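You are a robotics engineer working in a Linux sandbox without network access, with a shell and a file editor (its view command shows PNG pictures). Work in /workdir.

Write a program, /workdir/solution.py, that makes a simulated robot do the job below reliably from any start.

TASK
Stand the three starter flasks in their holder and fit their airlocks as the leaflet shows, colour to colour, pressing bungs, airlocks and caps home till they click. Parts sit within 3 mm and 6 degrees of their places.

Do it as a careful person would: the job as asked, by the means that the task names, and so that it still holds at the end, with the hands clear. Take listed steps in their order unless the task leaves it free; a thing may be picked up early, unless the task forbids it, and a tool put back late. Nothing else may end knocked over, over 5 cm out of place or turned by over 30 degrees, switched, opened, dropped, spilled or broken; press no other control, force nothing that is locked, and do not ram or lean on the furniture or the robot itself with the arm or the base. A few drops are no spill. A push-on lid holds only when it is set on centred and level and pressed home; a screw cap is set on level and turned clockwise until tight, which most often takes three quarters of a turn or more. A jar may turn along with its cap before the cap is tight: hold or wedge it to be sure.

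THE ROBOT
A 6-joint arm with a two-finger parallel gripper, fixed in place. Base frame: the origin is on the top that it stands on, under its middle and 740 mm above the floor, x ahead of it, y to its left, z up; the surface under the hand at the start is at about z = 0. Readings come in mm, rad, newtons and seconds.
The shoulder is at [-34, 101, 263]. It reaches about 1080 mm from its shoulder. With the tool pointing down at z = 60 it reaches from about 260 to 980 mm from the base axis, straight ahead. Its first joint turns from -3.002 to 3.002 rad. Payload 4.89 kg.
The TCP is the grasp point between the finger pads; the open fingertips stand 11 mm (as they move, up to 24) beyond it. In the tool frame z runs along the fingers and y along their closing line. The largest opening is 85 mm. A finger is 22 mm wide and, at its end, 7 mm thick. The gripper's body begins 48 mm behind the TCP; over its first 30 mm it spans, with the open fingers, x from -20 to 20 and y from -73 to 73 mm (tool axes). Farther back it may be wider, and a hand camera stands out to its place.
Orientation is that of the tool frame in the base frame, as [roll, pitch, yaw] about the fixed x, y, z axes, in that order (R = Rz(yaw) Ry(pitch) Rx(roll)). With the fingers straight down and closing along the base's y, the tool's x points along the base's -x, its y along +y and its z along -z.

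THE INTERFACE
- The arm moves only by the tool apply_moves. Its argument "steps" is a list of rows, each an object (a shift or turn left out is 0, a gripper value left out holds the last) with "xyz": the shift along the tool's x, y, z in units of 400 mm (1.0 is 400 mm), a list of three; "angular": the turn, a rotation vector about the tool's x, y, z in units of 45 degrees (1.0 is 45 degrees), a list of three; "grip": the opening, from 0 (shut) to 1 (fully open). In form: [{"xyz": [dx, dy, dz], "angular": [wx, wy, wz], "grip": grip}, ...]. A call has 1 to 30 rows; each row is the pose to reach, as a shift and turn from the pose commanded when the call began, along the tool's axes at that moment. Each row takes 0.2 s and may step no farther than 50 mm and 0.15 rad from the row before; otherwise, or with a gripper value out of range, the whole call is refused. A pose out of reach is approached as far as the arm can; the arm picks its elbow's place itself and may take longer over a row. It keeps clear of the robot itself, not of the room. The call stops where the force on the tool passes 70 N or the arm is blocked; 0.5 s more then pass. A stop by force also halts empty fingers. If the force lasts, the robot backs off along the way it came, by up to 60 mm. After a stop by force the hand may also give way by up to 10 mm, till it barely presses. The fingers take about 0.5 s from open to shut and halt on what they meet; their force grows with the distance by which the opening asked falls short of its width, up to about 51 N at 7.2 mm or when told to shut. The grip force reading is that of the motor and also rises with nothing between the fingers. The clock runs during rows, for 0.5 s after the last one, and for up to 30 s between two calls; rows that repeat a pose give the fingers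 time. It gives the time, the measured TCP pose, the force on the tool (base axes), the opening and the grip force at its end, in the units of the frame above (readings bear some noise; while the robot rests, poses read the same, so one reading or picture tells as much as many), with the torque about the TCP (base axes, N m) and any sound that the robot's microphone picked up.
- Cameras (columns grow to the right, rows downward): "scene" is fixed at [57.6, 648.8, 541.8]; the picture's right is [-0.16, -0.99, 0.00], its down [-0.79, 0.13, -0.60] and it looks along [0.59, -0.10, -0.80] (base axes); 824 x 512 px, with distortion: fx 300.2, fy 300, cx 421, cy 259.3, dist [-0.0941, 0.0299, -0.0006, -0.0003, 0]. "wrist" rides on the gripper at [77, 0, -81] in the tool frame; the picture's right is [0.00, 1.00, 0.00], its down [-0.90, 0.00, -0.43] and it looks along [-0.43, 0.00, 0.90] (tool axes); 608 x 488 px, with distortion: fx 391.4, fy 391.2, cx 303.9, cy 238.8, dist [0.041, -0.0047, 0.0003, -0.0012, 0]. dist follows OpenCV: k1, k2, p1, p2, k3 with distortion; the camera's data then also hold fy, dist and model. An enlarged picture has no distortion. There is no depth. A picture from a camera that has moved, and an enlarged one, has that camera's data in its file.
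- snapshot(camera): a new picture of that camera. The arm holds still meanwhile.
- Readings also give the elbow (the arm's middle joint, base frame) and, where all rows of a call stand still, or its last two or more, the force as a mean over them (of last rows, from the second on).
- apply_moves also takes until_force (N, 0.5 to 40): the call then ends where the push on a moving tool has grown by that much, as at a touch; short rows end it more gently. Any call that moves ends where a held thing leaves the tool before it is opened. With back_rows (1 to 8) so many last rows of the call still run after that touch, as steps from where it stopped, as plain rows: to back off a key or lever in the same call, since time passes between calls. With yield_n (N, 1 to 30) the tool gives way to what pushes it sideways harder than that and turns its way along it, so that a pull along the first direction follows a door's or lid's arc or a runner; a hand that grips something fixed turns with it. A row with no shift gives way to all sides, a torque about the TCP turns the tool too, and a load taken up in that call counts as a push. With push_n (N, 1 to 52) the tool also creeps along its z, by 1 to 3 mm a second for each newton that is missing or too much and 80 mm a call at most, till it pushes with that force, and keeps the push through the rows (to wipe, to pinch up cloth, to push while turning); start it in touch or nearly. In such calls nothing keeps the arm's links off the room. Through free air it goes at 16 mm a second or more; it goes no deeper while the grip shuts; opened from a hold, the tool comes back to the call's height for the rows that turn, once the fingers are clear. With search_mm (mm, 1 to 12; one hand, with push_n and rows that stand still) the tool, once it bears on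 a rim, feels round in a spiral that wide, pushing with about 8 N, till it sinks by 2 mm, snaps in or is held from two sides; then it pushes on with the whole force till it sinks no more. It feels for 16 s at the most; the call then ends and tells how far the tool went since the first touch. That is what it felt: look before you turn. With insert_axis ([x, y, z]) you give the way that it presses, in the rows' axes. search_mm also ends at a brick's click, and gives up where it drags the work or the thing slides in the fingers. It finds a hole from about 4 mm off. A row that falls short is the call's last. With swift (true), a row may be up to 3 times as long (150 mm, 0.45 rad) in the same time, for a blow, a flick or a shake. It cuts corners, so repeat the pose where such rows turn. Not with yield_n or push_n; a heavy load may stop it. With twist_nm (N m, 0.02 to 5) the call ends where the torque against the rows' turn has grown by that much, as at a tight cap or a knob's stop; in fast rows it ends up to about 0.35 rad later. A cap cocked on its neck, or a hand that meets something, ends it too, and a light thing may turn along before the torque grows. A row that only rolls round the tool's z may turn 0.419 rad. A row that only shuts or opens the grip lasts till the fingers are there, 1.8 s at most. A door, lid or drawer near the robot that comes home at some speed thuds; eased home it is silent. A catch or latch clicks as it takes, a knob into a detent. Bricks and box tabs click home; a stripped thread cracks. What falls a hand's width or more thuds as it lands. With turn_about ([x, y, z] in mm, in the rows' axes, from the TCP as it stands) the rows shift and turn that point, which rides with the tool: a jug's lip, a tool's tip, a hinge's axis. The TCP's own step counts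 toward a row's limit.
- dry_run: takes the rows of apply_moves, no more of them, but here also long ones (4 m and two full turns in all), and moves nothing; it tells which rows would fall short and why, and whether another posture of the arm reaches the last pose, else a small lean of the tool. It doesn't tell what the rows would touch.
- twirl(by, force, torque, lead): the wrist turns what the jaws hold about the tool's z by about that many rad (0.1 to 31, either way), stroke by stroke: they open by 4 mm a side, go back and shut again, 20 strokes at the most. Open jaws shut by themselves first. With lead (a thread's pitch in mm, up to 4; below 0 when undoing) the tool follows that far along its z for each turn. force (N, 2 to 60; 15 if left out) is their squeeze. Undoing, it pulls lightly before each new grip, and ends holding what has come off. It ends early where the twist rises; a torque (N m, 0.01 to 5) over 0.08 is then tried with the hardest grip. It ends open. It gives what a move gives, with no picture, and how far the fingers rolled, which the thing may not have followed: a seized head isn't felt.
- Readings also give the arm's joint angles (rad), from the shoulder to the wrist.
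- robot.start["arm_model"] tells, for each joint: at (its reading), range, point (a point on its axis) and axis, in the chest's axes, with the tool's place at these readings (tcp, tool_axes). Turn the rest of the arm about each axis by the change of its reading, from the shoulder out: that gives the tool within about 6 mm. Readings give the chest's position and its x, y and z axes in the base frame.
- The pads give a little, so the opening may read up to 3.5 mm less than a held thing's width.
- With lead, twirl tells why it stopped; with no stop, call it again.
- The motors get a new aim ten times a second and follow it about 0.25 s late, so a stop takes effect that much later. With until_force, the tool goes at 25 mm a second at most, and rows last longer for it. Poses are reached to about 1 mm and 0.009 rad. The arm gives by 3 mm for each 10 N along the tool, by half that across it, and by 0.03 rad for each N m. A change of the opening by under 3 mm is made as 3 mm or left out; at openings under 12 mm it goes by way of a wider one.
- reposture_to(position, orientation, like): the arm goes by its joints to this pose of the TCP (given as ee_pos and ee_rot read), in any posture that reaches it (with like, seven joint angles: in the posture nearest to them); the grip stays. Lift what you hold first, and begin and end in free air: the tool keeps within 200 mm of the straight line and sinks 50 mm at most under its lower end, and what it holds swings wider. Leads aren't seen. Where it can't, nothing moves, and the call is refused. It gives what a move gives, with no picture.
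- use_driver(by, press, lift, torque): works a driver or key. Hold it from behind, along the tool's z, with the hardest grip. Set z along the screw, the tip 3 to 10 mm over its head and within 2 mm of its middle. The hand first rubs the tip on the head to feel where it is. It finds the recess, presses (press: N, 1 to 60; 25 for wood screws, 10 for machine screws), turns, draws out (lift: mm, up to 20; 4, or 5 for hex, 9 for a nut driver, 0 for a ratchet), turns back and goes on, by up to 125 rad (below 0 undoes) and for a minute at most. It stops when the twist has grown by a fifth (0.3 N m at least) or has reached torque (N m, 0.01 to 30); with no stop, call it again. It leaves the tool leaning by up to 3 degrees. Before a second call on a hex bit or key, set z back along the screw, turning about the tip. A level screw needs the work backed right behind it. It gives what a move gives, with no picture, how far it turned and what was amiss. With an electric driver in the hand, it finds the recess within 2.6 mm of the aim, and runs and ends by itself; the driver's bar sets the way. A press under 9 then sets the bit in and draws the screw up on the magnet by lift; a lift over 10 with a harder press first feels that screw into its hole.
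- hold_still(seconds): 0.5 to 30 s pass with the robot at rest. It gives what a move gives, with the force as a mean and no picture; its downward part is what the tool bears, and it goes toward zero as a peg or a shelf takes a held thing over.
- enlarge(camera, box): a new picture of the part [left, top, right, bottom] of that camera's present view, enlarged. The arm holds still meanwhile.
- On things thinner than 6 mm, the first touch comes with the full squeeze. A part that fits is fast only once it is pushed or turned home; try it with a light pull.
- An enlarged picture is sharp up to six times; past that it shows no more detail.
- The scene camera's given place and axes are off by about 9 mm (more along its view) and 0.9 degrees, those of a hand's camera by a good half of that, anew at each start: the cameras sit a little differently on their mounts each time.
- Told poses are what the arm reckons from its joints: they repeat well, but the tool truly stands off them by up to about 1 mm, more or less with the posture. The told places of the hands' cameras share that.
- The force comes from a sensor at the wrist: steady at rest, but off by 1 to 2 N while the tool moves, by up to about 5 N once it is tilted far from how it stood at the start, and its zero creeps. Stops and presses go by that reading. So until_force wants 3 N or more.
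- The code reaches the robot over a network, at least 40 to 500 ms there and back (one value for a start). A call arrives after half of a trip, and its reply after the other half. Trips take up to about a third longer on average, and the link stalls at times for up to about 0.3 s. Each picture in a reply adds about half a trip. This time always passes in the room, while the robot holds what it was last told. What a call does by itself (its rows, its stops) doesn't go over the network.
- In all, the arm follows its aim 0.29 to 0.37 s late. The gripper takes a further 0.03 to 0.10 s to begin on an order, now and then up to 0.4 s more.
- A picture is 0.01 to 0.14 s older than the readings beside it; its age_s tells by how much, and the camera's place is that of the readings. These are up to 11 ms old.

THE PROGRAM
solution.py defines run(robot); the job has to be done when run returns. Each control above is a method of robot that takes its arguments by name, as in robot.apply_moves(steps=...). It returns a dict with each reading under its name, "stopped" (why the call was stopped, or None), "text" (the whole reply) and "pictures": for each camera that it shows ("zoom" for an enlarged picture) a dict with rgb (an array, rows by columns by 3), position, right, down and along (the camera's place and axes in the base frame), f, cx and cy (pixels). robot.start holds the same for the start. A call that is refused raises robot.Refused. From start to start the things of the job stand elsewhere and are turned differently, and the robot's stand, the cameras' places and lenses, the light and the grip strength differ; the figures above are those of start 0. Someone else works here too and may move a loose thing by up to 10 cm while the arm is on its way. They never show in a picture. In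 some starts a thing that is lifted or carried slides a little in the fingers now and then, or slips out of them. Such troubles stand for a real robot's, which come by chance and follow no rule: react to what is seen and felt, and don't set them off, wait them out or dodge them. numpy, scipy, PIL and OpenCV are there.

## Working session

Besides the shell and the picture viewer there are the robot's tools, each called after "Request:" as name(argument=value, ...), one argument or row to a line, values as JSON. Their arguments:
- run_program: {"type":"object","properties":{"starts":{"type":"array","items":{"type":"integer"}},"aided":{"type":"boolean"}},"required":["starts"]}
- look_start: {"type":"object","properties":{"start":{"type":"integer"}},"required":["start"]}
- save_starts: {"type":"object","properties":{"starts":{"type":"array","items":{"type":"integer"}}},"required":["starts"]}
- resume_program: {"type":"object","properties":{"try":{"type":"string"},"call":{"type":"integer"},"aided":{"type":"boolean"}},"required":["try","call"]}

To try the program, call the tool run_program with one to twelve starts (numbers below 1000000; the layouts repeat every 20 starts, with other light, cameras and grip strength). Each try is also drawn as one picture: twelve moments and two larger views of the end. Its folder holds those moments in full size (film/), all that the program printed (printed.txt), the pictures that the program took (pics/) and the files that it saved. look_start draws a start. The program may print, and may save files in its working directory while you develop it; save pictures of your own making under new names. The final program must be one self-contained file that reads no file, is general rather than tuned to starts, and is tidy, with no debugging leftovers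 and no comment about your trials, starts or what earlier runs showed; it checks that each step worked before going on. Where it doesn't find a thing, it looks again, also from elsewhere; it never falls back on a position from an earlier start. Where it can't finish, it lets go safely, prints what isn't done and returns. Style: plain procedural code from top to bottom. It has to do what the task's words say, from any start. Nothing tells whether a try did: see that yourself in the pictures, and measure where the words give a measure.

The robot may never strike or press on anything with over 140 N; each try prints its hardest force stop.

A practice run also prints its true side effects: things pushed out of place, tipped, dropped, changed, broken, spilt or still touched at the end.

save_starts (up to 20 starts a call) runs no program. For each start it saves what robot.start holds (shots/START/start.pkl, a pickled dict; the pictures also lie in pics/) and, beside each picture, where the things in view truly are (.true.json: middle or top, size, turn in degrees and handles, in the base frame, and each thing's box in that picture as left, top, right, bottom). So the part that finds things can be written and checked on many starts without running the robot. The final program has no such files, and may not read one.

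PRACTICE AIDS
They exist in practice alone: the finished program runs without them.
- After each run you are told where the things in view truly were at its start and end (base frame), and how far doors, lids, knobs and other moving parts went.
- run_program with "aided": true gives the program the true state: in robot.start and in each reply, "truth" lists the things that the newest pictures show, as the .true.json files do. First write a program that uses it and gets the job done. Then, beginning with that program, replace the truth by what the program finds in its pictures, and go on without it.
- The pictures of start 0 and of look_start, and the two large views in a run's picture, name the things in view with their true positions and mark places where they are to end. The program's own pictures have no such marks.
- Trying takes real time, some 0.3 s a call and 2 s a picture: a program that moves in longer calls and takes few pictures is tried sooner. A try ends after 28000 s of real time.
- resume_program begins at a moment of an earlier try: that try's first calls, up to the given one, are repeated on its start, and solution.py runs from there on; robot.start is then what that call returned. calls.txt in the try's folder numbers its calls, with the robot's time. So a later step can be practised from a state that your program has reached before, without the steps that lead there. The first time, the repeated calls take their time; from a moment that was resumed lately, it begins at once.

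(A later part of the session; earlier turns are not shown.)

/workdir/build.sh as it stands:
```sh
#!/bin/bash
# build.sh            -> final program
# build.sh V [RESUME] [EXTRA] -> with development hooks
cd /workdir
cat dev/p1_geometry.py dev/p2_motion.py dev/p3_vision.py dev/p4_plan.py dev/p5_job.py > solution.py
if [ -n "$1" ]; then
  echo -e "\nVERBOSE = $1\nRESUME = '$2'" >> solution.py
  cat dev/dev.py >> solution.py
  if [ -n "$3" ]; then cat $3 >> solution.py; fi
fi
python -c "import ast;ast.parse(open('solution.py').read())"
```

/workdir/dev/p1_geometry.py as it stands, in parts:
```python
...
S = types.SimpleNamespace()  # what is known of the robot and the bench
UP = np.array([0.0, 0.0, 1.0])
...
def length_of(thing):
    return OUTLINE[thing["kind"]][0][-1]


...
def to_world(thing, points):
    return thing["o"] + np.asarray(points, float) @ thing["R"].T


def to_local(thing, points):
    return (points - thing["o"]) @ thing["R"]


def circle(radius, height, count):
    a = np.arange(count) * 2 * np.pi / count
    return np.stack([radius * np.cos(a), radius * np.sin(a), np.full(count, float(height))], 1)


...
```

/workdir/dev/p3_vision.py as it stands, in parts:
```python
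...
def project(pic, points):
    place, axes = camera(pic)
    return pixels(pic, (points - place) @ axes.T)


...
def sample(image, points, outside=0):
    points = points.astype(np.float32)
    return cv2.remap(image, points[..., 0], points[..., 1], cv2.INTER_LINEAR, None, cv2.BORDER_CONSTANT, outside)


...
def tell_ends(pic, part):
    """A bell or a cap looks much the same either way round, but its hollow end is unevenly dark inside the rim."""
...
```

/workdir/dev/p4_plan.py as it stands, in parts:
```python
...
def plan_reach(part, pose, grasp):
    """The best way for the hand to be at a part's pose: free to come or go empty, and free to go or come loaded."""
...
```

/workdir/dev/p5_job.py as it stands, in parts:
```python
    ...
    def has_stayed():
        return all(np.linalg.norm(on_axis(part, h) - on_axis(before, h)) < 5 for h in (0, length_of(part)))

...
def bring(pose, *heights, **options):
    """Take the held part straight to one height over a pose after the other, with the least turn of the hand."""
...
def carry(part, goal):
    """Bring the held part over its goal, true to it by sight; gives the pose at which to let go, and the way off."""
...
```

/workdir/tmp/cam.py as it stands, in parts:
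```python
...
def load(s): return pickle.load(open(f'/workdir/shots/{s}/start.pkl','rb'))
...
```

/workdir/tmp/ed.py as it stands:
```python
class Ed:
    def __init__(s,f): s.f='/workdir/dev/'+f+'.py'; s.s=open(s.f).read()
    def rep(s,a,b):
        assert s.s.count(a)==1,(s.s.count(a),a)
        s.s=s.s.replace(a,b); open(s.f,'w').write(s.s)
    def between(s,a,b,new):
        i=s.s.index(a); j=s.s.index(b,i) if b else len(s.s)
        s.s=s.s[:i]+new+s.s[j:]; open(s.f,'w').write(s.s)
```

```bash
cd /workdir && cat > tmp/e_fix.py <<'EOF'
import sys; sys.path.insert(0,'/workdir/tmp')
from ed import Ed
e=Ed('p5_job')
e.rep('''    """Whether the bright top of a bell shows inside an airlock."""
    light = [[sample(pic["light"], project(pic, to_world(seat, circle(r, length_of(seat), 24)))[None]) for pic in pics]
             for r in (5, 15)]
    return np.median(light[0]) > 1.15 * np.median(light[1])
''','''    """Whether the white top of a bell shows inside an airlock; it stands out most in blue light."""
    light = [[sample(pic["rgb"], project(pic, to_world(seat, circle(r, length_of(seat), 24)))[None])[..., 2] for pic in pics]
             for r in (7.5, 15)]
    return np.median(light[0]) > 1.19 * np.median(light[1])
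''')
e.rep('''    tell_ends(pics[0], part)
    return has_stayed()
''','''    if has_stayed():
        tell_ends(pics[0], part)
    return has_stayed()
''')
e.rep('''    for _ in range(4):
        pose = release_pose''','''    for _ in range(4 if goal["state"] == "fitted" else 1):
        pose = release_pose''')
e.rep('''    spot, place = carry(part, next((spot for spot in spots if plan_reach(part, spot, S.grasp)), S.grasp["origin"]))
    bring(spot, 12)
''','''    ways = [(spot, dict(spot, o=spot["o"] + lift * UP)) for lift in (0, 10) for spot in spots + [S.grasp["origin"]]]
    spot, over = next((way for way in ways if plan_reach(part, way[1], S.grasp)), ways[0])
    _, place = carry(part, over)
    bring(spot, 16)
''')
e=Ed('p3_vision')
e.rep('''        evenness = max(np.median(light[7:16].min(0) / light[:7].max(0)), darkest / lightest + 0.06)
''','''        rim = light[3 * (part["kind"] == "cap"):7].max(0)
        evenness = max(np.median(light[7:16].min(0) / rim), darkest / lightest + 0.06)
''')
e=Ed('p1_geometry')
e.rep('''    """Whether a part can be at a place: over the table, farther toward its ends if it has rolled, and not in the
    robot's foot, the gear or the leaflet's pictures."""
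    bench, more = to_local(S.holder, place), np.array([130.0 * rolled, 0])
''','''    """Whether a part can be at a place: over the table, farther along its front if it has rolled, and not in the
    robot's foot, the gear or the leaflet's pictures."""
    bench = to_local(S.holder, place)
    more = np.array([130.0 * (rolled and bench[1] < 0), 0])
''')
EOF
python tmp/e_fix.py && ./build.sh && cat tmp/t86.py && cat tmp/t87.py && cat tmp/lib.py && cat tmp/lay.txt
```

```text
exec(open('/workdir/tmp/lib.py').read())
import glob
B=[]; E=[]
for run in sorted(glob.glob('runs/06[1-8]_*')+glob.glob('runs/070_*'))[int(sys.argv[1])::2]:
    run=run[5:]
    for f in sorted(glob.glob(f'runs/{run}/log/p*.pkl')):
        raw,st,T=pickle.load(open(f,'rb'))
        if not st.get('parts') or st.get('held') is not None or not T: continue
        S.faces={}; vars(S).update(st); pic=None; c=int(f[-8:-4])
        cam=np.array(raw['position'])
        for colour in COLOURS:
            if part_named('airlock',colour)['state'] not in ('fitted','seated'): continue
            seat=seat_of(part_named('bell',colour)); top=on_axis(seat,42)
            if np.linalg.norm(top-cam)>300 or angle_between(cam-top,UP)>0.9: continue
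            if any('cap' in t['name'] and np.linalg.norm(t['centre']-top)<50 for t in T): continue
            if pic is None: pic,_=load_pic(run,c)
            rings=project(pic,to_world(seat,[circle(r,42,24) for r in np.arange(0,18,1.)]))
            if sample(hand_mask(pic).astype(np.float32),rings,1).mean()>0.02: continue
            has=any('bell' in t['name'] and np.linalg.norm(t['centre']-middle_of(seat))<12 for t in T)
            im=cv2.resize(crop(rgb_im(pic,2),pic,top,60,2),(150,150))
            B.append((run,c,colour,has,sample(pic['rgb'],rings),im,np.linalg.norm(top-cam),angle_between(cam-top,UP),part_named('bell',colour)['state']))
        for t in T:
            if ('white airlock bell' in t['name'] or 'dust cap' in t['name']) and t['centre'][2]<60 and np.linalg.norm(t['centre']-cam)<330:
                kind='bell' if 'bell' in t['name'] else 'cap'
                if t['tilt']<10 and np.linalg.norm(t['centre']-cam)>215 and c%7: continue
                cands=[p for p in S.parts if p['kind']==kind and p['state']!='fitted' and np.linalg.norm(middle_of(p)-t['centre'])<5]
                if not cands: continue
                if pic is None: pic,_=load_pic(run,c); cands=[p for p in S.parts if p['kind']==kind and np.linalg.norm(middle_of(p)-t['centre'])<5]
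                part=cands[0]; part['state']='loose'
                if (abs(axis_of(part)[2])>0.9)!=(t['tilt']>150 or t['tilt']<10): continue
                toward = unit(camera(pic)[0] - middle_of(part)) @ axis_of(part)
                if abs(toward)<0.6: continue
                if np.linalg.norm(project(pic,middle_of(part))-pic['centre'])>170: continue
                adjust([pic],[at_rest(part)],(12,6,3,2))
                radii = OUTLINE[kind][1][0] - np.arange(0, 12.1, 0.5)
                rings = project(pic, to_world(part, [circle(r, length_of(part) * (toward > 0), 24) for r in radii]))
                if sample(hand_mask(pic).astype(np.float32), rings, 1).mean()>0.1: continue
                im=cv2.resize(crop(rgb_im(pic,2),pic,on_axis(part,length_of(part)*(toward>0)),40 if kind=='bell' else 70,2),(150,150))
                E.append((run,c,kind,t['tilt'],sample(pic["light"], rings)+1,im))
pickle.dump((B,E),open(f'tmp/be{sys.argv[1]}.pkl','wb')); print(len(B),len(E))
exec(open('/workdir/tmp/lib.py').read())
B,E=[sum(x,[]) for x in zip(*[pickle.load(open(f'tmp/be{i}.pkl','rb')) for i in (0,1)])]
has=np.array([b[3] for b in B]); X=np.array([b[4] for b in B])
res=[]
for name,G in (('mean',X.mean(-1)),('min',X.min(-1)),('blue',X[...,2]),('mm',X.mean(-1)+X.min(-1))):
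    for a in ((4,9),(5,8),(6,7),(6,9),(7,8),(7,9),(8,9)):
        for b in ((12,15),(13,14),(13,16),(14,15),(14,17),(15,16)):
            for pa in (30,50):
                for pb in (30,50):
                    v=np.percentile(G[:,a[0]:a[1]],pa,axis=(1,2))/np.percentile(G[:,b[0]:b[1]],pb,axis=(1,2))
                    res.append((v[has].min()/v[~has].max(),name,a,b,pa,pb,np.sort(v[has])[:4],np.sort(v[~has])[-4:]))
res.sort(key=lambda r:-r[0])
for r in res[:12]: print(r)
# ends
def old(l): 
    lo,hi=np.percentile(l[8:21],(10,90)); return max(np.median(l[7:16].min(0)/l[:7].max(0)),lo/hi+0.06)
for kind in ('bell','cap'):
    for nm,f in (('old',old),('skip2',lambda l:max(np.median(l[7:16].min(0)/l[2:7].max(0)),np.divide(*np.percentile(l[8:21],(10,90)))+0.06)),
                 ('skip3',lambda l:max(np.median(l[7:16].min(0)/l[3:7].max(0)),np.divide(*np.percentile(l[8:21],(10,90)))+0.06)),
                 ('radial',lambda l:np.median(l[3:21].min(0)/l[3:21].max(0))),('radial8',lambda l:np.median(l[8:21].min(0)/l[8:21].max(0))),
                 ('step',lambda l:np.median(l[6:11].min(0)/l[2:6].max(0)))):
        up=np.sort([f(e[4]) for e in E if e[2]==kind and e[3]<10]); dn=np.sort([f(e[4]) for e in E if e[2]==kind and e[3]>150])
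        print(kind,nm,len(up),'up',up[:5],'down',dn[-4:],'side',np.array([f(e[4]) for e in sorted(E,key=lambda e:old(e[4])) if e[2]==kind and 10<e[3]<150]))
ims=[]
for e in sorted(E,key=lambda e:(e[2],old(e[4]))):
    if 10<e[3]<150:
        im=e[5].copy(); cv2.putText(im,f'{old(e[4]):.2f}',(3,16),0,0.5,(0,255,255),1); ims.append(im)
mont(ims,12)
import sys,time,pickle,os
os.chdir('/workdir')
for f in ('p1_geometry','p2_motion','p3_vision','p4_plan','p5_job'): exec(compile(open(f'dev/{f}.py').read(),f'dev/{f}.py','exec'))
np.set_printoptions(precision=2,suppress=True,linewidth=200)
def reset():
    S.camera_place=np.array([76.9,-.05,-80.2]); S.camera_axes=np.array([[0,1,0],[-.9027,0,-.4303],[-.4303,0,.9027]])
    S.doubt=0; S.held=S.grasp=None; S.clicked=False; S.opening=85.
    S.fixtures, S.parts, S.faces, S.keep_out = [], [], {}, BENCH_GEAR + UNSEEN
    S.mount, S.mount_slack, S.cast = np.zeros(6), 7.0, np.zeros(2)
    S.random = np.random.default_rng(0)
PAL=np.array([(0,0,255),(0,255,255),(255,80,0),(255,255,255),(0,120,0),(200,0,200),(0,255,0)],np.uint8)
def overlay(pic,things=None,k=1):
    numbers,faces,looks=draw(pic,known_things() if things is None else things)
    L=cv2.resize(looks[numbers].astype(np.uint8),None,fx=k,fy=k,interpolation=0)
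    im=cv2.resize(np.clip(pic['rgb'][:,:,::-1],0,255).astype(np.uint8),None,fx=k,fy=k,interpolation=cv2.INTER_CUBIC)
    e=(cv2.morphologyEx(L,cv2.MORPH_GRADIENT,np.ones((2,2)))>0)
    im[e]=(0,255,0)
    return im
def maps_im(pic):
    return np.clip(pic['maps'][...,:4]@PAL[:4].astype(np.float32)+0.25*pic['rgb'][:,:,::-1],0,255).astype(np.uint8)
def mont(ims,n,path='tmp/a.png',size=None):
    ims=[cv2.resize(i,size) if size else i for i in ims]
    while len(ims)%n: ims.append(np.zeros_like(ims[0]))
    cv2.imwrite(path,np.vstack([np.hstack(ims[i:i+n]) for i in range(0,len(ims),n)]))
S.doubt=0
NAMES={'flask':'taped flask','bung':'bung','airlock':'banded airlock','bell':'bell','cap':'dust cap'}
def true_of(part,T):
    c=[t for t in T if NAMES[part['kind']] in t['name'] and (part['kind']=='bell' or part['colour'] in t['name'])]
    return min(c,key=lambda t:np.linalg.norm(t['centre']-middle_of(part))) if c else None
def from_truth(T):
    out={}
    for t in T:
        for k,n in NAMES.items():
            if n in t['name'] and (k!='bell' or 'white' in t['name']):
                c=t['name'].split()[0]; c='red' if c=='white' else c
                if k=='airlock':
                    if t['tilt']!=90 or t['centre'][2]!=17: continue
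                    a=level(np.radians(t['yaw']-90))
                else:
                    if t['tilt']>0: continue
                    a=UP
                p=new_thing(k,c,np.array(t['centre'])-a*OUTLINE[k][0][-1]/2,align(UP,a)); p['flat']=True
                out[(t['name'],tuple(t['centre']))]=p
    return list(out.values())
def load_run(run):
    reset(); L=pickle.load(open(f'runs/{run}/log.pkl','rb')); pics=[]; T=[]
    for tag,raw,S.p,S.R,S.width,tr in L:
        pics.append(prepare(raw,tag!='scene')); T+=tr or []
    fit,S.holder=find_holder(pics[:1]); pics=pics[2:]
    grid=to_world(S.holder,grid_of((-380,-300),(400,180),0,10.))
    S.cast=np.median(top_view(pics,[chroma(p) for p in pics],grid).reshape(-1,2),0)-TABLE_CHROMA
    for p in pics: classify(p,S.cast)
    o=S.holder['o']
    fit,S.holder=find_holder(pics,o[:2]-260,o[:2]+260,4.)
    adjust(pics,[on_table(S.holder)],(14,10,6,3,2),True); S.mount_slack=2
    return pics,T
def load_pic(run,call):
    raw,st,T=pickle.load(open(f'runs/{run}/log/p{call:04d}.pkl','rb'))
    S.faces={}; vars(S).update(st)
    return classify(prepare(raw,True),S.cast),T
def crop(im,pic,P,half,k):
    c=(project(pic,P)*k).astype(int); h=int(half*k)
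    im=cv2.copyMakeBorder(im,h,h,h,h,cv2.BORDER_CONSTANT)
    c=np.clip(c,0,np.array(im.shape[1::-1])-2*h)
    return im[c[1]:c[1]+2*h,c[0]:c[0]+2*h]
def rgb_im(pic,k=1): return cv2.resize(np.clip(pic['rgb'][:,:,::-1],0,255).astype(np.uint8),None,fx=k,fy=k,interpolation=cv2.INTER_CUBIC)
def fine_overlay(pic,things,k=4,reach=None):
    im=rgb_im(pic,k)
    for thing,look,outline,pts in outlines(pic,things):
        cv2.polylines(im,[np.round(((outline+0.5)*k-0.5)*16).astype(np.int32)],True,(0,255,0) if look<BARE else (0,140,0),1,cv2.LINE_AA,4)
    if reach:
        pts,n,off=find_edges(pic,draw(pic,known_things()),things,reach)
        for p in project(pic,pts)+n*off[:,None]: cv2.circle(im,tuple(np.round(((p+0.5)*k-0.5)*16).astype(int).tolist()),24,(255,0,255),-1,cv2.LINE_AA,4)
    return im
def load_zoom(run,call):
    raw,st,T=pickle.load(open(f'runs/{run}/log/z{call:04d}.pkl','rb'))
    S.faces={}; vars(S).update(st)
    return raw,T
051_start40
051_start41
051_start43
051_start44
051_start45
051_start46
051_start48
051_start50
051_start53
051_start55
051_start58
051_start59
061_start62
061_start67
061_start69
061_start71
061_start72
061_start74
061_start76
061_start77
```

```bash
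cd /workdir && cat > tmp/t88.py <<'EOF'
exec(open('/workdir/tmp/lib.py').read())
B,E=[sum(x,[]) for x in zip(*[pickle.load(open(f'tmp/be{i}.pkl','rb')) for i in (0,1)])]
has=np.array([b[3] for b in B]); X=np.array([b[4] for b in B])[...,2]
v=np.median((X[:,7]+X[:,8])/2,1)/np.median(X[:,15],1)
print(has.sum(),(~has).sum(),np.sort(v[has])[:8],np.sort(v[~has])[-8:])
EOF
python tmp/t88.py; (timeout 560 python tmp/t26.py $(cat tmp/lay.txt) > tmp/t26.out 2>&1; tail -30 tmp/t26.out | cut -c1-220)
```

```text
287 68 [1.27 1.28 1.3  1.3  1.3  1.31 1.32 1.32] [1.12 1.12 1.12 1.12 1.13 1.15 1.15 1.15]
051_start40 19s ASIDE bai 62(58,-105:25+35+2), bfl 6, yfl 18, rfl 6, bbu 0, ybu 1, rbu 6, bai 13, yai 12, rai 18, bbe 0, ybe 1, rbe 0, bca 2, yca 6, rca 13
051_start41 20s rfl 27, yfl 10, bfl 6, rbu 0, ybu 1, bbu 0, rai 13, yai 31, bai 13, rbe 0, ybe 17, bbe 0, rca 2, yca 3, bca 2
051_start43 23s ASIDE bai 29, bfl 19, yfl 7, rfl 6, bbu 0, ybu 1, rbu 0, bai 13, yai 37, rai 46, bbe 0, ybe 1, rbe 21, bca 18, yca 3, rca 16
051_start44 19s ASIDE yai 29, rfl 19, yfl 7, bfl 11, rbu 0, ybu 1, bbu 0, rai 13, yai 30, bai 188(58,90:25+115+48), rbe 15, ybe 1, bbe 21, rca 2, yca 3, bca 29
051_start45 15s bfl 6, yfl 11, rfl 6, bbu 6, ybu 1, rbu 0, bai 13, yai 132(44,-105:20+97+14), rai 13, bbe 0, ybe 18, rbe 18, bca 2, yca 23, rca 11
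051_start46 26s ASIDE rai 55(58,-90:25+30+0), bfl 6, yfl 10, rfl 6, bbu 0, ybu 1, rbu 0, bai 45, yai 13, rai 13, bbe 0, ybe 22, rbe 0, bca 2, yca 13, rca 2
051_start48 14s bfl 12, yfl 7, rfl 6, bbu 0, ybu 12, rbu 0, bai 13, yai 25, rai 69(52,-90:0+56+13), bbe 0, ybe 1, rbe 22, bca 6, yca 3, rca 29
051_start50 18s bfl 19, yfl 10, rfl 6, bbu 13, ybu 1, rbu 0, bai 13, yai 41, ASIDE rai 98(82,-90:45+53+0), rai 13, bbe 0, ybe 1, rbe 0, bca 6, yca 3, rca 21
bell: there is no room to take it
bell: lost
051_start53 18s bfl 11, yfl 19, rfl 6, bbu 0, ybu 1, rbu 6, bai 88(58,105:25+36+27), yai 12, rai 86(38,75:8+45+33), ybe 1, rbe 18, yca 3, rca 6
051_start55 21s ASIDE yai 52(58,-90:25+27+0), bfl 11, yfl 7, rfl 6, bbu 0, ybu 6, rbu 0, bai 13, yai 12, rai 27, bbe 0, ybe 43, rbe 18, bca 6, yca 21, rca 13
051_start58 13s bfl 21, yfl 7, rfl 6, bbu 0, ybu 1, rbu 0, bai 13, yai 1, rai 13, bbe 0, ybe 1, rbe 12, bca 2, yca 34, rca 6
051_start59 21s ASIDE yai 1, ASIDE bai 57(58,-105:25+30+2), bfl 20, yfl 7, rfl 9, bbu 6, ybu 1, rbu 6, bai 13, yai 12, rai 44, bbe 18, ybe 1, rbe 18, bca 20, yca 3, rca 2
blue flask: there is no room to take it
blue flask: lost
061_start62 17s ASIDE yai 38, ASIDE rbe 0, yfl 7, rfl 11, ybu 1, rbu 6, yai 13, rai 14, ybe 1, rbe 25, yca 15, rca 13
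061_start67 19s bfl 6, yfl 10, rfl 6, bbu 0, ybu 22, rbu 13, bai 13, yai 37, rai 27, bbe 0, ybe 25, rbe 0, bca 34, yca 13, rca 40
061_start69 20s rfl 11, yfl 18, bfl 66(113,45:12+48+6), rbu 8, ybu 1, bbu 0, rai 74(52,90:0+15+59), yai 12, bai 47, rbe 25, ybe 1, bbe 10, rca 13, yca 14, bca 2
061_start71 20s ASIDE yai 30, ASIDE bai 3, bfl 10, yfl 10, rfl 6, bbu 13, ybu 1, rbu 0, bai 13, yai 12, rai 13, bbe 0, ybe 18, rbe 20, bca 2, yca 12, rca 2
061_start72 21s bfl 11, yfl 7, rfl 11, bbu 0, ybu 1, rbu 4, bai 13, yai 88(58,-120:25+30+33), rai 13, bbe 13, ybe 1, rbe 18, bca 6, yca 6, rca 25
061_start74 22s ASIDE rai 54(58,-105:25+26+2), bfl 19, yfl 7, rfl 6, bbu 6, ybu 1, rbu 6, bai 164(58,-90:25+127+13), yai 12, rai 13, bbe 0, ybe 24, rbe 18, bca 2, yca 3, rca 6
061_start76 17s bfl 6, yfl 7, rfl 6, bbu 18, ybu 1, rbu 7, bai 36, yai 47, rai 21, bbe 0, ybe 20, rbe 15, bca 13, yca 6, rca 6
061_start77 22s bfl 19, yfl 10, rfl 6, bbu 10, ybu 1, rbu 0, bai 19, yai 128(58,-105:25+89+14), rai 54(66,-75:8+36+10), bbe 0, ybe 18, rbe 0, bca 13, yca 3, rca 11
```

```bash
cd /workdir && ./build.sh && wc -l solution.py && grep -n "truth\|pickle\|open(" solution.py; cp -r dev tmp/dev_backup_6
```

```text
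1742 solution.py
```

Request:
run_program(
  starts=[1000,1001,1002,1003,1004,1005,1006,1007,1008,1009,1010,1011],
  aided=false,
)

```text
start 1000: the program ran to its end; ended at 404 s after 246 calls; force stops 0; side effects: none; picture: runs/071_start1000/film.png
truly, at the start (base frame, mm): red taped flask middle [356.0, 443.0, 70.0], turned -66.0 degrees; white airlock bell middle [353.0, 734.0, 21.0], turned -94.0 degrees; yellow taped flask middle [47.0, 234.0, 70.0], turned -85.0 degrees; white airlock bell middle [189.0, 725.0, 21.0], turned 113.0 degrees; blue taped flask middle [353.0, 239.0, 70.0], turned -109.0 degrees; white airlock bell middle [251.0, 834.0, 21.0], turned 175.0 degrees; red bung middle [306.0, 884.0, 16.0], turned -151.0 degrees; red banded airlock middle [28.0, 585.0, 17.0], turned -156.0 degrees; red dust cap middle [115.0, 710.0, 6.0], turned 88.0 degrees; yellow bung middle [125.0, 875.0, 16.0], turned -176.0 degrees; yellow banded airlock middle [66.0, 433.0, 17.0], turned -171.0 degrees; yellow dust cap middle [180.0, 780.0, 6.0], turned -75.0 degrees; blue bung middle [89.0, 615.0, 16.0], turned -131.0 degrees; blue banded airlock middle [196.0, 611.0, 25.0], turned -57.0 degrees; blue dust cap middle [191.0, 851.0, 6.0], turned 75.0 degrees
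truly, at the end (base frame, mm): red taped flask middle [193.0, 383.0, 76.0], turned -62.0 degrees; white airlock bell middle [194.0, 384.0, 185.0], turned -98.0 degrees; yellow taped flask middle [15.0, 175.0, 70.0], turned -81.0 degrees; white airlock bell middle [189.0, 725.0, 21.0], turned 113.0 degrees; blue taped flask middle [191.0, 598.0, 76.0], turned -56.0 degrees; white airlock bell middle [193.0, 598.0, 185.0], turned 176.0 degrees; red bung middle [193.0, 383.0, 142.0], turned -62.0 degrees; red banded airlock middle [193.0, 383.0, 177.0], turned 53.0 degrees; red dust cap middle [193.0, 383.0, 221.0], turned 73.0 degrees; yellow bung middle [125.0, 875.0, 16.0], turned -176.0 degrees; yellow banded airlock middle [66.0, 433.0, 17.0], turned -171.0 degrees; yellow dust cap middle [180.0, 780.0, 6.0], turned -75.0 degrees; blue bung middle [191.0, 598.0, 142.0], turned -141.0 degrees; blue banded airlock middle [191.0, 598.0, 177.0], turned 13.0 degrees; blue dust cap middle [191.0, 598.0, 221.0], turned 68.0 degrees
blue flask: there is no room to take it
yellow flask: the fingers did not take it
yellow flask: there is no room to take it
yellow flask: there is no room to take it
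yellow flask: there is no room to take it
yellow flask: there is no room to take it
yellow flask: there is no room to take it
Not done: yellow flask, yellow bung, yellow airlock, yellow bell, yellow cap

start 1001: the program ran to its end; ended at 527 s after 292 calls; force stops 0; side effects: none; picture: runs/071_start1001/film.png
truly, at the start (base frame, mm): red taped flask middle [1093.0, -148.0, 70.0], turned -129.0 degrees; white airlock bell middle [798.0, -151.0, 21.0], turned -102.0 degrees; yellow taped flask middle [945.0, -374.0, 70.0], turned -95.0 degrees; white airlock bell middle [573.0, -144.0, 21.0], turned -166.0 degrees; blue taped flask middle [771.0, -21.0, 70.0], turned 78.0 degrees; white airlock bell middle [709.0, -391.0, 21.0], turned 94.0 degrees; red bung middle [398.0, -164.0, 16.0], turned -30.0 degrees; red banded airlock middle [497.0, -213.0, 17.0], turned 162.0 degrees; red dust cap middle [397.0, -265.0, 6.0], turned 17.0 degrees; yellow bung middle [648.0, -366.0, 16.0], turned -7.0 degrees; yellow banded airlock middle [805.0, -349.0, 22.0], turned -48.0 degrees; yellow dust cap middle [654.0, -120.0, 6.0], turned 107.0 degrees; blue bung middle [547.0, -526.0, 16.0], turned -122.0 degrees; blue banded airlock middle [521.0, -318.0, 17.0], turned 95.0 degrees; blue dust cap middle [407.0, -347.0, 6.0], turned 23.0 degrees; airlock stand middle [455.0, -422.0, 18.0], turned -180.0 degrees
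truly, at the end (base frame, mm): red taped flask middle [868.0, -257.0, 76.0], turned -94.0 degrees; white airlock bell middle [652.0, -258.0, 185.0], turned -101.0 degrees; yellow taped flask middle [757.0, -259.0, 78.0], turned 37.0 degrees; white airlock bell middle [750.0, -266.0, 187.0], turned -172.0 degrees; blue taped flask middle [652.0, -257.0, 76.0], turned 58.0 degrees; white airlock bell middle [867.0, -258.0, 185.0], turned 118.0 degrees; red bung middle [868.0, -257.0, 142.0], turned -12.0 degrees; red banded airlock middle [868.0, -257.0, 177.0], turned 107.0 degrees; red dust cap middle [868.0, -257.0, 221.0], turned 49.0 degrees; yellow bung middle [753.0, -263.0, 144.0], turned 5.0 degrees; yellow banded airlock middle [751.0, -265.0, 179.0], turned 97.0 degrees; yellow dust cap middle [749.0, -268.0, 223.0], turned 100.0 degrees; blue bung middle [652.0, -257.0, 142.0], turned -100.0 degrees; blue banded airlock middle [652.0, -257.0, 177.0], turned 141.0 degrees; blue dust cap middle [652.0, -257.0, 221.0], turned 45.0 degrees
All three flasks stand in the holder with their airlocks fitted.

start 1002: the program ran to its end; ended at 687 s after 389 calls; force stops 0; side effects: none; picture: runs/071_start1002/film.png
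truly, at the start (base frame, mm): red taped flask middle [479.0, -273.0, 70.0], turned -174.0 degrees; white airlock bell middle [843.0, -72.0, 21.0], turned -59.0 degrees; yellow taped flask middle [281.0, -335.0, 70.0], turned 48.0 degrees; white airlock bell middle [486.0, 51.0, 21.0], turned 51.0 degrees; blue taped flask middle [125.0, -193.0, 71.0], turned 178.0 degrees; white airlock bell middle [743.0, -227.0, 21.0], turned 36.0 degrees; red bung middle [576.0, -8.0, 16.0], turned -129.0 degrees; red banded airlock middle [725.0, -70.0, 17.0], turned 72.0 degrees; red dust cap middle [812.0, -300.0, 6.0], turned 62.0 degrees; yellow bung middle [723.0, -140.0, 16.0], turned -32.0 degrees; yellow banded airlock middle [363.0, -172.0, 35.0], turned 76.0 degrees; yellow dust cap middle [723.0, 105.0, 6.0], turned -17.0 degrees; blue bung middle [612.0, -312.0, 16.0], turned -106.0 degrees; blue banded airlock middle [476.0, -24.0, 17.0], turned -6.0 degrees; blue dust cap middle [828.0, -217.0, 6.0], turned -151.0 degrees; airlock leaflet middle [429.0, 198.0, 133.0], turned -1.0 degrees
truly, at the end (base frame, mm): red taped flask middle [331.0, -145.0, 76.0], turned 36.0 degrees; white airlock bell middle [843.0, -72.0, 21.0], turned -59.0 degrees; yellow taped flask middle [444.0, -141.0, 78.0], turned 81.0 degrees; white airlock bell middle [330.0, -145.0, 185.0], turned 18.0 degrees; blue taped flask middle [125.0, -193.0, 71.0], turned 178.0 degrees; white airlock bell middle [449.0, -137.0, 187.0], turned 36.0 degrees; red bung middle [331.0, -145.0, 142.0], turned -154.0 degrees; red banded airlock middle [331.0, -145.0, 177.0], turned -46.0 degrees; red dust cap middle [331.0, -145.0, 221.0], turned -169.0 degrees; yellow bung middle [448.0, -138.0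, 144.0], turned -50.0 degrees; yellow banded airlock middle [450.0, -137.0, 179.0], turned 39.0 degrees; yellow dust cap middle [452.0, -134.0, 223.0], turned -77.0 degrees; blue bung middle [612.0, -312.0, 16.0], turned -106.0 degrees; blue banded airlock middle [476.0, -24.0, 17.0], turned -6.0 degrees; blue dust cap middle [828.0, -217.0, 6.0], turned -151.0 degrees
blue flask: it was not found
blue flask: it was not found
blue flask: it was not found
blue flask: it was not found
blue flask: there is no room to take it
blue flask: it was not found
blue flask: it was not found
blue flask: it was not found
blue flask: it was not found
Not done: blue flask, blue bung, blue airlock, blue bell, blue cap

start 1003: the program ran to its end; ended at 470 s after 307 calls; force stops 0; side effects: none; picture: runs/071_start1003/film.png
truly, at the start (base frame, mm): red taped flask middle [322.0, 475.0, 70.0], turned -90.0 degrees; white airlock bell middle [324.0, 753.0, 21.0], turned 43.0 degrees; yellow taped flask middle [42.0, 406.0, 70.0], turned 128.0 degrees; white airlock bell middle [95.0, 698.0, 21.0], turned 109.0 degrees; blue taped flask middle [75.0, 220.0, 70.0], turned -52.0 degrees; white airlock bell middle [342.0, 707.0, 21.0], turned -31.0 degrees; red bung middle [134.0, 807.0, 16.0], turned -111.0 degrees; red banded airlock middle [-160.0, 856.0, 17.0], turned 125.0 degrees; red dust cap middle [84.0, 532.0, 6.0], turned 19.0 degrees; yellow bung middle [237.0, 810.0, 16.0], turned 20.0 degrees; yellow banded airlock middle [-12.0, 569.0, 17.0], turned 172.0 degrees; yellow dust cap middle [368.0, 625.0, 6.0], turned 26.0 degrees; blue bung middle [149.0, 720.0, 16.0], turned -104.0 degrees; blue banded airlock middle [193.0, 609.0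, 25.0], turned -94.0 degrees; blue dust cap middle [110.0, 879.0, 6.0], turned 166.0 degrees; airlock leaflet middle [-141.0, 490.0, 133.0], turned 90.0 degrees
truly, at the end (base frame, mm): red taped flask middle [194.0, 381.0, 76.0], turned -86.0 degrees; white airlock bell middle [192.0, 597.0, 185.0], turned 36.0 degrees; yellow taped flask middle [191.0, 493.0, 78.0], turned 126.0 degrees; white airlock bell middle [194.0, 382.0, 185.0], turned 112.0 degrees; blue taped flask middle [193.0, 598.0, 76.0], turned 10.0 degrees; white airlock bell middle [183.0, 499.0, 187.0], turned -30.0 degrees; red bung middle [194.0, 381.0, 142.0], turned -135.0 degrees; red banded airlock middle [194.0, 381.0, 177.0], turned -19.0 degrees; red dust cap middle [194.0, 381.0, 221.0], turned -11.0 degrees; yellow bung middle [187.0, 497.0, 144.0], turned 12.0 degrees; yellow banded airlock middle [185.0, 499.0, 179.0], turned -39.0 degrees; yellow dust cap middle [183.0, 501.0, 223.0], turned 33.0 degrees; blue bung middle [193.0, 598.0, 142.0], turned -113.0 degrees; blue banded airlock middle [193.0, 598.0, 177.0], turned -17.0 degrees; blue dust cap middle [193.0, 598.0, 221.0], turned 151.0 degrees
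red airlock: it slipped from the fingers
All three flasks stand in the holder with their airlocks fitted.

start 1004: the program ran to its end; ended at 537 s after 299 calls; force stops 0; side effects: none; picture: runs/071_start1004/film.png
truly, at the start (base frame, mm): red taped flask middle [1006.0, -309.0, 70.0], turned -111.0 degrees; white airlock bell middle [372.0, -313.0, 21.0], turned -36.0 degrees; yellow taped flask middle [838.0, -378.0, 70.0], turned -21.0 degrees; white airlock bell middle [405.0, -500.0, 21.0], turned 10.0 degrees; blue taped flask middle [1009.0, -155.0, 70.0], turned -78.0 degrees; white airlock bell middle [573.0, -280.0, 21.0], turned -109.0 degrees; red bung middle [526.0, -82.0, 16.0], turned 104.0 degrees; red banded airlock middle [471.0, -206.0, 17.0], turned 95.0 degrees; red dust cap middle [479.0, -286.0, 6.0], turned 59.0 degrees; yellow bung middle [733.0, -380.0, 16.0], turned -132.0 degrees; yellow banded airlock middle [659.0, -248.0, 25.0], turned -127.0 degrees; yellow dust cap middle [635.0, -88.0, 6.0], turned 29.0 degrees; blue bung middle [724.0, -70.0, 16.0], turned -85.0 degrees; blue banded airlock middle [448.0, -367.0, 17.0], turned -107.0 degrees; blue dust cap middle [391.0, -573.0, 6.0], turned 86.0 degrees; airlock stand middle [455.0, -422.0, 18.0], turned -180.0 degrees
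truly, at the end (base frame, mm): red taped flask middle [868.0, -257.0, 76.0], turned -165.0 degrees; white airlock bell middle [653.0, -257.0, 185.0], turned -3.0 degrees; yellow taped flask middle [757.0, -259.0, 78.0], turned -31.0 degrees; white airlock bell middle [751.0, -265.0, 187.0], turned 53.0 degrees; blue taped flask middle [653.0, -257.0, 76.0], turned 167.0 degrees; white airlock bell middle [869.0, -257.0, 185.0], turned -100.0 degrees; red bung middle [868.0, -257.0, 142.0], turned 105.0 degrees; red banded airlock middle [868.0, -257.0, 177.0], turned 115.0 degrees; red dust cap middle [868.0, -257.0, 221.0], turned 81.0 degrees; yellow bung middle [753.0, -263.0, 144.0], turned -123.0 degrees; yellow banded airlock middle [751.0, -265.0, 179.0], turned 99.0 degrees; yellow dust cap middle [749.0, -268.0, 223.0], turned 13.0 degrees; blue bung middle [653.0, -257.0, 142.0], turned -99.0 degrees; blue banded airlock middle [653.0, -257.0, 177.0], turned 176.0 degrees; blue dust cap middle [653.0, -257.0, 221.0], turned 109.0 degrees
All three flasks stand in the holder with their airlocks fitted.

start 1005: the program ran to its end; ended at 465 s after 299 calls; force stops 0; side effects: none; picture: runs/071_start1005/film.png
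truly, at the start (base frame, mm): red taped flask middle [297.0, 402.0, 70.0], turned -56.0 degrees; white airlock bell middle [-8.0, 566.0, 21.0], turned -46.0 degrees; yellow taped flask middle [118.0, 262.0, 70.0], turned -157.0 degrees; white airlock bell middle [65.0, 748.0, 21.0], turned 70.0 degrees; blue taped flask middle [-8.0, 421.0, 70.0], turned 117.0 degrees; white airlock bell middle [302.0, 834.0, 21.0], turned -63.0 degrees; red bung middle [29.0, 681.0, 16.0], turned -51.0 degrees; red banded airlock middle [-194.0, 830.0, 17.0], turned 83.0 degrees; red dust cap middle [82.0, 860.0, 6.0], turned 173.0 degrees; yellow bung middle [186.0, 769.0, 16.0], turned 157.0 degrees; yellow banded airlock middle [-87.0, 781.0, 17.0], turned -169.0 degrees; yellow dust cap middle [-49.0, 683.0, 6.0], turned 126.0 degrees; blue bung middle [223.0, 917.0, 16.0], turned 133.0 degrees; blue banded airlock middle [123.0, 881.0, 17.0], turned -139.0 degrees; blue dust cap middle [276.0, 711.0, 6.0], turned 80.0 degrees; airlock leaflet middle [-195.0, 521.0, 133.0], turned 90.0 degrees
truly, at the end (base frame, mm): red taped flask middle [143.0, 432.0, 76.0], turned -44.0 degrees; white airlock bell middle [142.0, 432.0, 185.0], turned -67.0 degrees; yellow taped flask middle [142.0, 544.0, 79.0], turned 129.0 degrees; white airlock bell middle [139.0, 551.0, 187.0], turned 42.0 degrees; blue taped flask middle [143.0, 648.0, 76.0], turned 122.0 degrees; white airlock bell middle [144.0, 648.0, 185.0], turned -54.0 degrees; red bung middle [143.0, 432.0, 142.0], turned -72.0 degrees; red banded airlock middle [143.0, 432.0, 177.0], turned 43.0 degrees; red dust cap middle [143.0, 432.0, 221.0], turned -178.0 degrees; yellow bung middle [140.0, 549.0, 144.0], turned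 158.0 degrees; yellow banded airlock middle [138.0, 552.0, 179.0], turned -11.0 degrees; yellow dust cap middle [137.0, 555.0, 223.0], turned 141.0 degrees; blue bung middle [143.0, 648.0, 142.0], turned 75.0 degrees; blue banded airlock middle [143.0, 648.0, 177.0], turned 2.0 degrees; blue dust cap middle [143.0, 648.0, 221.0], turned 87.0 degrees
All three flasks stand in the holder with their airlocks fitted.

start 1006: the program ran to its end; ended at 597 s after 342 calls; force stops 0; side effects: none; picture: runs/071_start1006/film.png
truly, at the start (base frame, mm): red taped flask middle [333.0, 206.0, 70.0], turned 11.0 degrees; white airlock bell middle [-22.0, 423.0, 21.0], turned -48.0 degrees; yellow taped flask middle [24.0, 334.0, 70.0], turned 62.0 degrees; white airlock bell middle [192.0, 873.0, 21.0], turned 149.0 degrees; blue taped flask middle [287.0, 358.0, 70.0], turned -100.0 degrees; white airlock bell middle [35.0, 720.0, 21.0], turned 130.0 degrees; red bung middle [204.0, 798.0, 16.0], turned -149.0 degrees; red banded airlock middle [125.0, 655.0, 26.0], turned -53.0 degrees; red dust cap middle [293.0, 503.0, 6.0], turned -152.0 degrees; yellow bung middle [327.0, 653.0, 16.0], turned 158.0 degrees; yellow banded airlock middle [30.0, 650.0, 17.0], turned 78.0 degrees; yellow dust cap middle [7.0, 558.0, 6.0], turned 113.0 degrees; blue bung middle [90.0, 796.0, 16.0], turned 156.0 degrees; blue banded airlock middle [-49.0, 657.0, 17.0], turned -154.0 degrees; blue dust cap middle [-98.0, 870.0, 6.0], turned 167.0 degrees
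truly, at the end (base frame, mm): red taped flask middle [143.0, 432.0, 76.0], turned 53.0 degrees; white airlock bell middle [143.0, 433.0, 185.0], turned -68.0 degrees; yellow taped flask middle [142.0, 544.0, 78.0], turned 126.0 degrees; white airlock bell middle [143.0, 649.0, 185.0], turned 160.0 degrees; blue taped flask middle [143.0, 648.0, 76.0], turned -81.0 degrees; white airlock bell middle [139.0, 552.0, 187.0], turned 88.0 degrees; red bung middle [143.0, 432.0, 142.0], turned -158.0 degrees; red banded airlock middle [143.0, 432.0, 177.0], turned 15.0 degrees; red dust cap middle [143.0, 432.0, 221.0], turned -152.0 degrees; yellow bung middle [140.0, 549.0, 144.0], turned 173.0 degrees; yellow banded airlock middle [139.0, 551.0, 179.0], turned -134.0 degrees; yellow dust cap middle [137.0, 555.0, 223.0], turned 121.0 degrees; blue bung middle [143.0, 648.0, 142.0], turned 145.0 degrees; blue banded airlock middle [143.0, 648.0, 177.0], turned -23.0 degrees; blue dust cap middle [143.0, 648.0, 221.0], turned 144.0 degrees
yellow flask: the fingers did not take it
yellow cap: it did not go in
All three flasks stand in the holder with their airlocks fitted.

start 1007: the program ran to its end; ended at 568 s after 355 calls; force stops 0; side effects: none; picture: runs/071_start1007/film.png
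truly, at the start (base frame, mm): red taped flask middle [281.0, 426.0, 70.0], turned 117.0 degrees; white airlock bell middle [317.0, 689.0, 21.0], turned -64.0 degrees; yellow taped flask middle [107.0, 292.0, 70.0], turned 91.0 degrees; white airlock bell middle [211.0, 817.0, 21.0], turned -80.0 degrees; blue taped flask middle [-5.0, 458.0, 70.0], turned 36.0 degrees; white airlock bell middle [-199.0, 721.0, 21.0], turned 72.0 degrees; red bung middle [230.0, 573.0, 17.0], turned -34.0 degrees; red banded airlock middle [292.0, 773.0, 17.0], turned 173.0 degrees; red dust cap middle [-3.0, 696.0, 6.0], turned 165.0 degrees; yellow bung middle [25.0, 980.0, 16.0], turned -142.0 degrees; yellow banded airlock middle [-118.0, 904.0, 17.0], turned 152.0 degrees; yellow dust cap middle [109.0, 761.0, 6.0], turned -109.0 degrees; blue bung middle [95.0, 886.0, 16.0], turned 71.0 degrees; blue banded airlock middle [18.0, 599.0, 17.0], turned -93.0 degrees; blue dust cap middle [116.0, 964.0, 6.0], turned -55.0 degrees; long dip tube middle [206.0, -108.0, 128.0], turned 90.0 degrees
truly, at the end (base frame, mm): red taped flask middle [376.0, 501.0, 70.0], turned 92.0 degrees; white airlock bell middle [317.0, 689.0, 21.0], turned -64.0 degrees; yellow taped flask middle [369.0, 126.0, 70.0], turned -47.0 degrees; white airlock bell middle [211.0, 817.0, 21.0], turned -80.0 degrees; blue taped flask middle [394.0, 284.0, 70.0], turned -39.0 degrees; white airlock bell middle [-199.0, 721.0, 21.0], turned 72.0 degrees; red bung middle [230.0, 573.0, 17.0], turned -34.0 degrees; red banded airlock middle [292.0, 773.0, 17.0], turned 173.0 degrees; red dust cap middle [-3.0, 696.0, 6.0], turned 165.0 degrees; yellow bung middle [25.0, 980.0, 16.0], turned -142.0 degrees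; yellow banded airlock middle [-118.0, 904.0, 17.0], turned 152.0 degrees; yellow dust cap middle [109.0, 761.0, 6.0], turned -109.0 degrees; blue bung middle [95.0, 886.0, 16.0], turned 71.0 degrees; blue banded airlock middle [18.0, 599.0, 17.0], turned -93.0 degrees; blue dust cap middle [116.0, 964.0, 6.0], turned -55.0 degrees
blue flask: it did not go in
blue flask: it did not go in
blue flask: it did not go in
blue flask: it did not go in
blue flask: it did not go in
blue flask: it did not go in
blue flask: it did not go in
blue flask: it did not go in
blue flask: it did not go in
yellow flask: it did not go in
yellow flask: it did not go in
yellow flask: it did not go in
yellow flask: it did not go in
yellow flask: it did not go in
yellow flask: it did not go in
yellow flask: it did not go in
yellow flask: it did not go in
yellow flask: it did not go in
red flask: it did not go in
red flask: it did not go in
red flask: it did not go in
red flask: it did not go in
red flask: it did not go in
red flask: it did not go in
red flask: it did not go in
red flask: it did not go in
red flask: it did not go in
Not done: red flask, yellow flask, blue flask, red bung, yellow bung, blue bung, red airlock, yellow airlock, blue airlock, red bell, yellow bell, blue bell, red cap, yellow cap, blue cap

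start 1008: the program ran to its end; ended at 568 s after 364 calls; force stops 0; side effects: none; picture: runs/071_start1008/film.png
truly, at the start (base frame, mm): red taped flask middle [380.0, 250.0, 70.0], turned 128.0 degrees; white airlock bell middle [459.0, 624.0, 21.0], turned -138.0 degrees; yellow taped flask middle [367.0, 503.0, 70.0], turned -70.0 degrees; white airlock bell middle [254.0, 796.0, 21.0], turned -71.0 degrees; blue taped flask middle [162.0, 291.0, 70.0], turned 110.0 degrees; white airlock bell middle [156.0, 526.0, 21.0], turned -86.0 degrees; red bung middle [140.0, 661.0, 16.0], turned 129.0 degrees; red banded airlock middle [-9.0, 883.0, 17.0], turned 166.0 degrees; red dust cap middle [62.0, 650.0, 6.0], turned 88.0 degrees; yellow bung middle [469.0, 899.0, 16.0], turned 46.0 degrees; yellow banded airlock middle [161.0, 779.0, 17.0], turned 161.0 degrees; yellow dust cap middle [413.0, 823.0, 6.0], turned -69.0 degrees; blue bung middle [83.0, 494.0, 16.0], turned -35.0 degrees; blue banded airlock middle [422.0, 728.0, 17.0], turned -93.0 degrees; blue dust cap middle [376.0, 642.0, 6.0], turned 82.0 degrees; airlock leaflet middle [-80.0, 572.0, 133.0], turned 89.0 degrees
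truly, at the end (base frame, mm): red taped flask middle [243.0, 432.0, 76.0], turned 155.0 degrees; white airlock bell middle [244.0, 648.0, 185.0], turned 176.0 degrees; yellow taped flask middle [242.0, 544.0, 78.0], turned 36.0 degrees; white airlock bell middle [235.0, 553.0, 187.0], turned -90.0 degrees; blue taped flask middle [243.0, 649.0, 76.0], turned 32.0 degrees; white airlock bell middle [243.0, 432.0, 185.0], turned -147.0 degrees; red bung middle [243.0, 432.0, 142.0], turned 108.0 degrees; red banded airlock middle [243.0, 432.0, 177.0], turned 44.0 degrees; red dust cap middle [243.0, 432.0, 221.0], turned 50.0 degrees; yellow bung middle [239.0, 548.0, 144.0], turned 122.0 degrees; yellow banded airlock middle [237.0, 550.0, 179.0], turned -22.0 degrees; yellow dust cap middle [235.0, 553.0, 223.0], turned -69.0 degrees; blue bung middle [243.0, 649.0, 142.0], turned -33.0 degrees; blue banded airlock middle [243.0, 649.0, 177.0], turned 6.0 degrees; blue dust cap middle [243.0, 649.0, 221.0], turned 98.0 degrees
yellow flask: the arm was stopped on its way (stopped in row 4: the held thing left the tool; the commanded pose is now the measured one)
yellow flask: it slipped from the fingers
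bell: the arm was stopped on its way (stopped in row 5: the held thing left the tool; the commanded pose is now the measured one)
All three flasks stand in the holder with their airlocks fitted.

start 1009: the program ran to its end; ended at 567 s after 315 calls; force stops 0; side effects: none; picture: runs/071_start1009/film.png
truly, at the start (base frame, mm): red taped flask middle [904.0, -85.0, 70.0], turned -175.0 degrees; white airlock bell middle [525.0, -476.0, 21.0], turned -167.0 degrees; yellow taped flask middle [1037.0, -117.0, 70.0], turned 100.0 degrees; white airlock bell middle [748.0, -169.0, 21.0], turned -38.0 degrees; blue taped flask middle [1069.0, -354.0, 70.0], turned -149.0 degrees; white airlock bell middle [501.0, -253.0, 21.0], turned -67.0 degrees; red bung middle [653.0, -303.0, 16.0], turned 33.0 degrees; red banded airlock middle [484.0, -562.0, 17.0], turned -3.0 degrees; red dust cap middle [665.0, -598.0, 6.0], turned -126.0 degrees; yellow bung middle [699.0, -95.0, 16.0], turned 103.0 degrees; yellow banded airlock middle [717.0, -383.0, 17.0], turned -153.0 degrees; yellow dust cap middle [847.0, -357.0, 6.0], turned 3.0 degrees; blue bung middle [552.0, -53.0, 16.0], turned -100.0 degrees; blue banded airlock middle [924.0, -418.0, 17.0], turned 167.0 degrees; blue dust cap middle [555.0, -344.0, 6.0], turned 172.0 degrees; grain hopper middle [315.0, -322.0, 50.0], turned -90.0 degrees
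truly, at the end (base frame, mm): red taped flask middle [967.0, -255.0, 76.0], turned -59.0 degrees; white airlock bell middle [968.0, -257.0, 185.0], turned 138.0 degrees; yellow taped flask middle [857.0, -259.0, 78.0], turned 14.0 degrees; white airlock bell middle [753.0, -257.0, 185.0], turned -56.0 degrees; blue taped flask middle [752.0, -258.0, 76.0], turned -57.0 degrees; white airlock bell middle [850.0, -267.0, 187.0], turned -46.0 degrees; red bung middle [967.0, -255.0, 142.0], turned -71.0 degrees; red banded airlock middle [967.0, -255.0, 177.0], turned 134.0 degrees; red dust cap middle [967.0, -255.0, 221.0], turned -74.0 degrees; yellow bung middle [853.0, -262.0, 144.0], turned 93.0 degrees; yellow banded airlock middle [851.0, -264.0, 179.0], turned 114.0 degrees; yellow dust cap middle [848.0, -267.0, 223.0], turned 18.0 degrees; blue bung middle [752.0, -258.0, 142.0], turned -110.0 degrees; blue banded airlock middle [752.0, -258.0, 177.0], turned 128.0 degrees; blue dust cap middle [752.0, -258.0, 221.0], turned 171.0 degrees
All three flasks stand in the holder with their airlocks fitted.

start 1010: the program ran to its end; ended at 555 s after 294 calls; force stops 0; side effects: none; picture: runs/071_start1010/film.png
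truly, at the start (base frame, mm): red taped flask middle [304.0, 443.0, 70.0], turned 93.0 degrees; white airlock bell middle [-56.0, 524.0, 21.0], turned 15.0 degrees; yellow taped flask middle [12.0, 327.0, 70.0], turned -66.0 degrees; white airlock bell middle [258.0, 526.0, 21.0], turned 175.0 degrees; blue taped flask middle [134.0, 177.0, 70.0], turned -128.0 degrees; white airlock bell middle [202.0, 786.0, 21.0], turned 157.0 degrees; red bung middle [105.0, 769.0, 16.0], turned -169.0 degrees; red banded airlock middle [-27.0, 973.0, 17.0], turned 84.0 degrees; red dust cap middle [-21.0, 625.0, 6.0], turned -84.0 degrees; yellow bung middle [313.0, 661.0, 16.0], turned -79.0 degrees; yellow banded airlock middle [2.0, 537.0, 17.0], turned -3.0 degrees; yellow dust cap middle [408.0, 827.0, 6.0], turned -82.0 degrees; blue bung middle [64.0, 659.0, 16.0], turned 140.0 degrees; blue banded airlock middle [308.0, 764.0, 17.0], turned -62.0 degrees; blue dust cap middle [234.0, 907.0, 6.0], turned 92.0 degrees
truly, at the end (base frame, mm): red taped flask middle [143.0, 431.0, 76.0], turned 105.0 degrees; yellow taped flask middle [142.0, 544.0, 79.0], turned -142.0 degrees; white airlock bell middle [144.0, 648.0, 185.0], turned -175.0 degrees; blue taped flask middle [143.0, 648.0, 76.0], turned 147.0 degrees; white airlock bell middle [135.0, 554.0, 187.0], turned 176.0 degrees; red bung middle [143.0, 431.0, 142.0], turned 177.0 degrees; red banded airlock middle [143.0, 431.0, 177.0], turned -14.0 degrees; red dust cap middle [143.0, 431.0, 221.0], turned -129.0 degrees; yellow bung middle [139.0, 549.0, 144.0], turned -65.0 degrees; yellow banded airlock middle [138.0, 551.0, 179.0], turned 8.0 degrees; yellow dust cap middle [136.0, 554.0, 223.0],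 turned -68.0 degrees; blue bung middle [143.0, 648.0, 142.0], turned 132.0 degrees; blue banded airlock middle [143.0, 648.0, 177.0], turned 10.0 degrees; blue dust cap middle [143.0, 648.0, 221.0], turned 137.0 degrees; airlock leaflet middle [-191.0, 473.0, 133.0], turned 88.0 degrees
All three flasks stand in the holder with their airlocks fitted.

start 1011: the program ran to its end; ended at 506 s after 316 calls; force stops 0; side effects: none; picture: runs/071_start1011/film.png
truly, at the start (base frame, mm): red taped flask middle [346.0, 290.0, 70.0], turned 133.0 degrees; white airlock bell middle [424.0, 857.0, 21.0], turned -48.0 degrees; yellow taped flask middle [209.0, 281.0, 70.0], turned -107.0 degrees; white airlock bell middle [358.0, 523.0, 21.0], turned 24.0 degrees; blue taped flask middle [91.0, 414.0, 70.0], turned -64.0 degrees; white airlock bell middle [147.0, 758.0, 21.0], turned 144.0 degrees; red bung middle [275.0, 769.0, 16.0], turned 56.0 degrees; red banded airlock middle [299.0, 847.0, 17.0], turned 89.0 degrees; red dust cap middle [491.0, 767.0, 6.0], turned -154.0 degrees; yellow bung middle [128.0, 697.0, 16.0], turned -120.0 degrees; yellow banded airlock middle [242.0, 538.0, 26.0], turned -23.0 degrees; yellow dust cap middle [194.0, 846.0, 6.0], turned -81.0 degrees; blue bung middle [263.0, 942.0, 16.0], turned 147.0 degrees; blue banded airlock middle [167.0, 626.0, 24.0], turned 104.0 degrees; blue dust cap middle [407.0, 655.0, 6.0], turned -141.0 degrees
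truly, at the end (base frame, mm): red taped flask middle [243.0, 432.0, 76.0], turned 153.0 degrees; white airlock bell middle [237.0, 550.0, 187.0], turned 25.0 degrees; yellow taped flask middle [241.0, 543.0, 78.0], turned -144.0 degrees; white airlock bell middle [243.0, 649.0, 185.0], turned 38.0 degrees; blue taped flask middle [243.0, 648.0, 76.0], turned -97.0 degrees; white airlock bell middle [243.0, 433.0, 185.0], turned 149.0 degrees; red bung middle [243.0, 432.0, 142.0], turned 41.0 degrees; red banded airlock middle [243.0, 432.0, 177.0], turned 31.0 degrees; red dust cap middle [243.0, 432.0, 221.0], turned -153.0 degrees; yellow bung middle [238.0, 547.0, 144.0], turned -135.0 degrees; yellow banded airlock middle [236.0, 549.0, 179.0], turned -159.0 degrees; yellow dust cap middle [234.0, 552.0, 223.0], turned -58.0 degrees; blue bung middle [243.0, 648.0, 142.0], turned -134.0 degrees; blue banded airlock middle [243.0, 648.0, 177.0], turned 0.0 degrees; blue dust cap middle [243.0, 648.0, 221.0], turned -134.0 degrees
All three flasks stand in the holder with their airlocks fitted.
```

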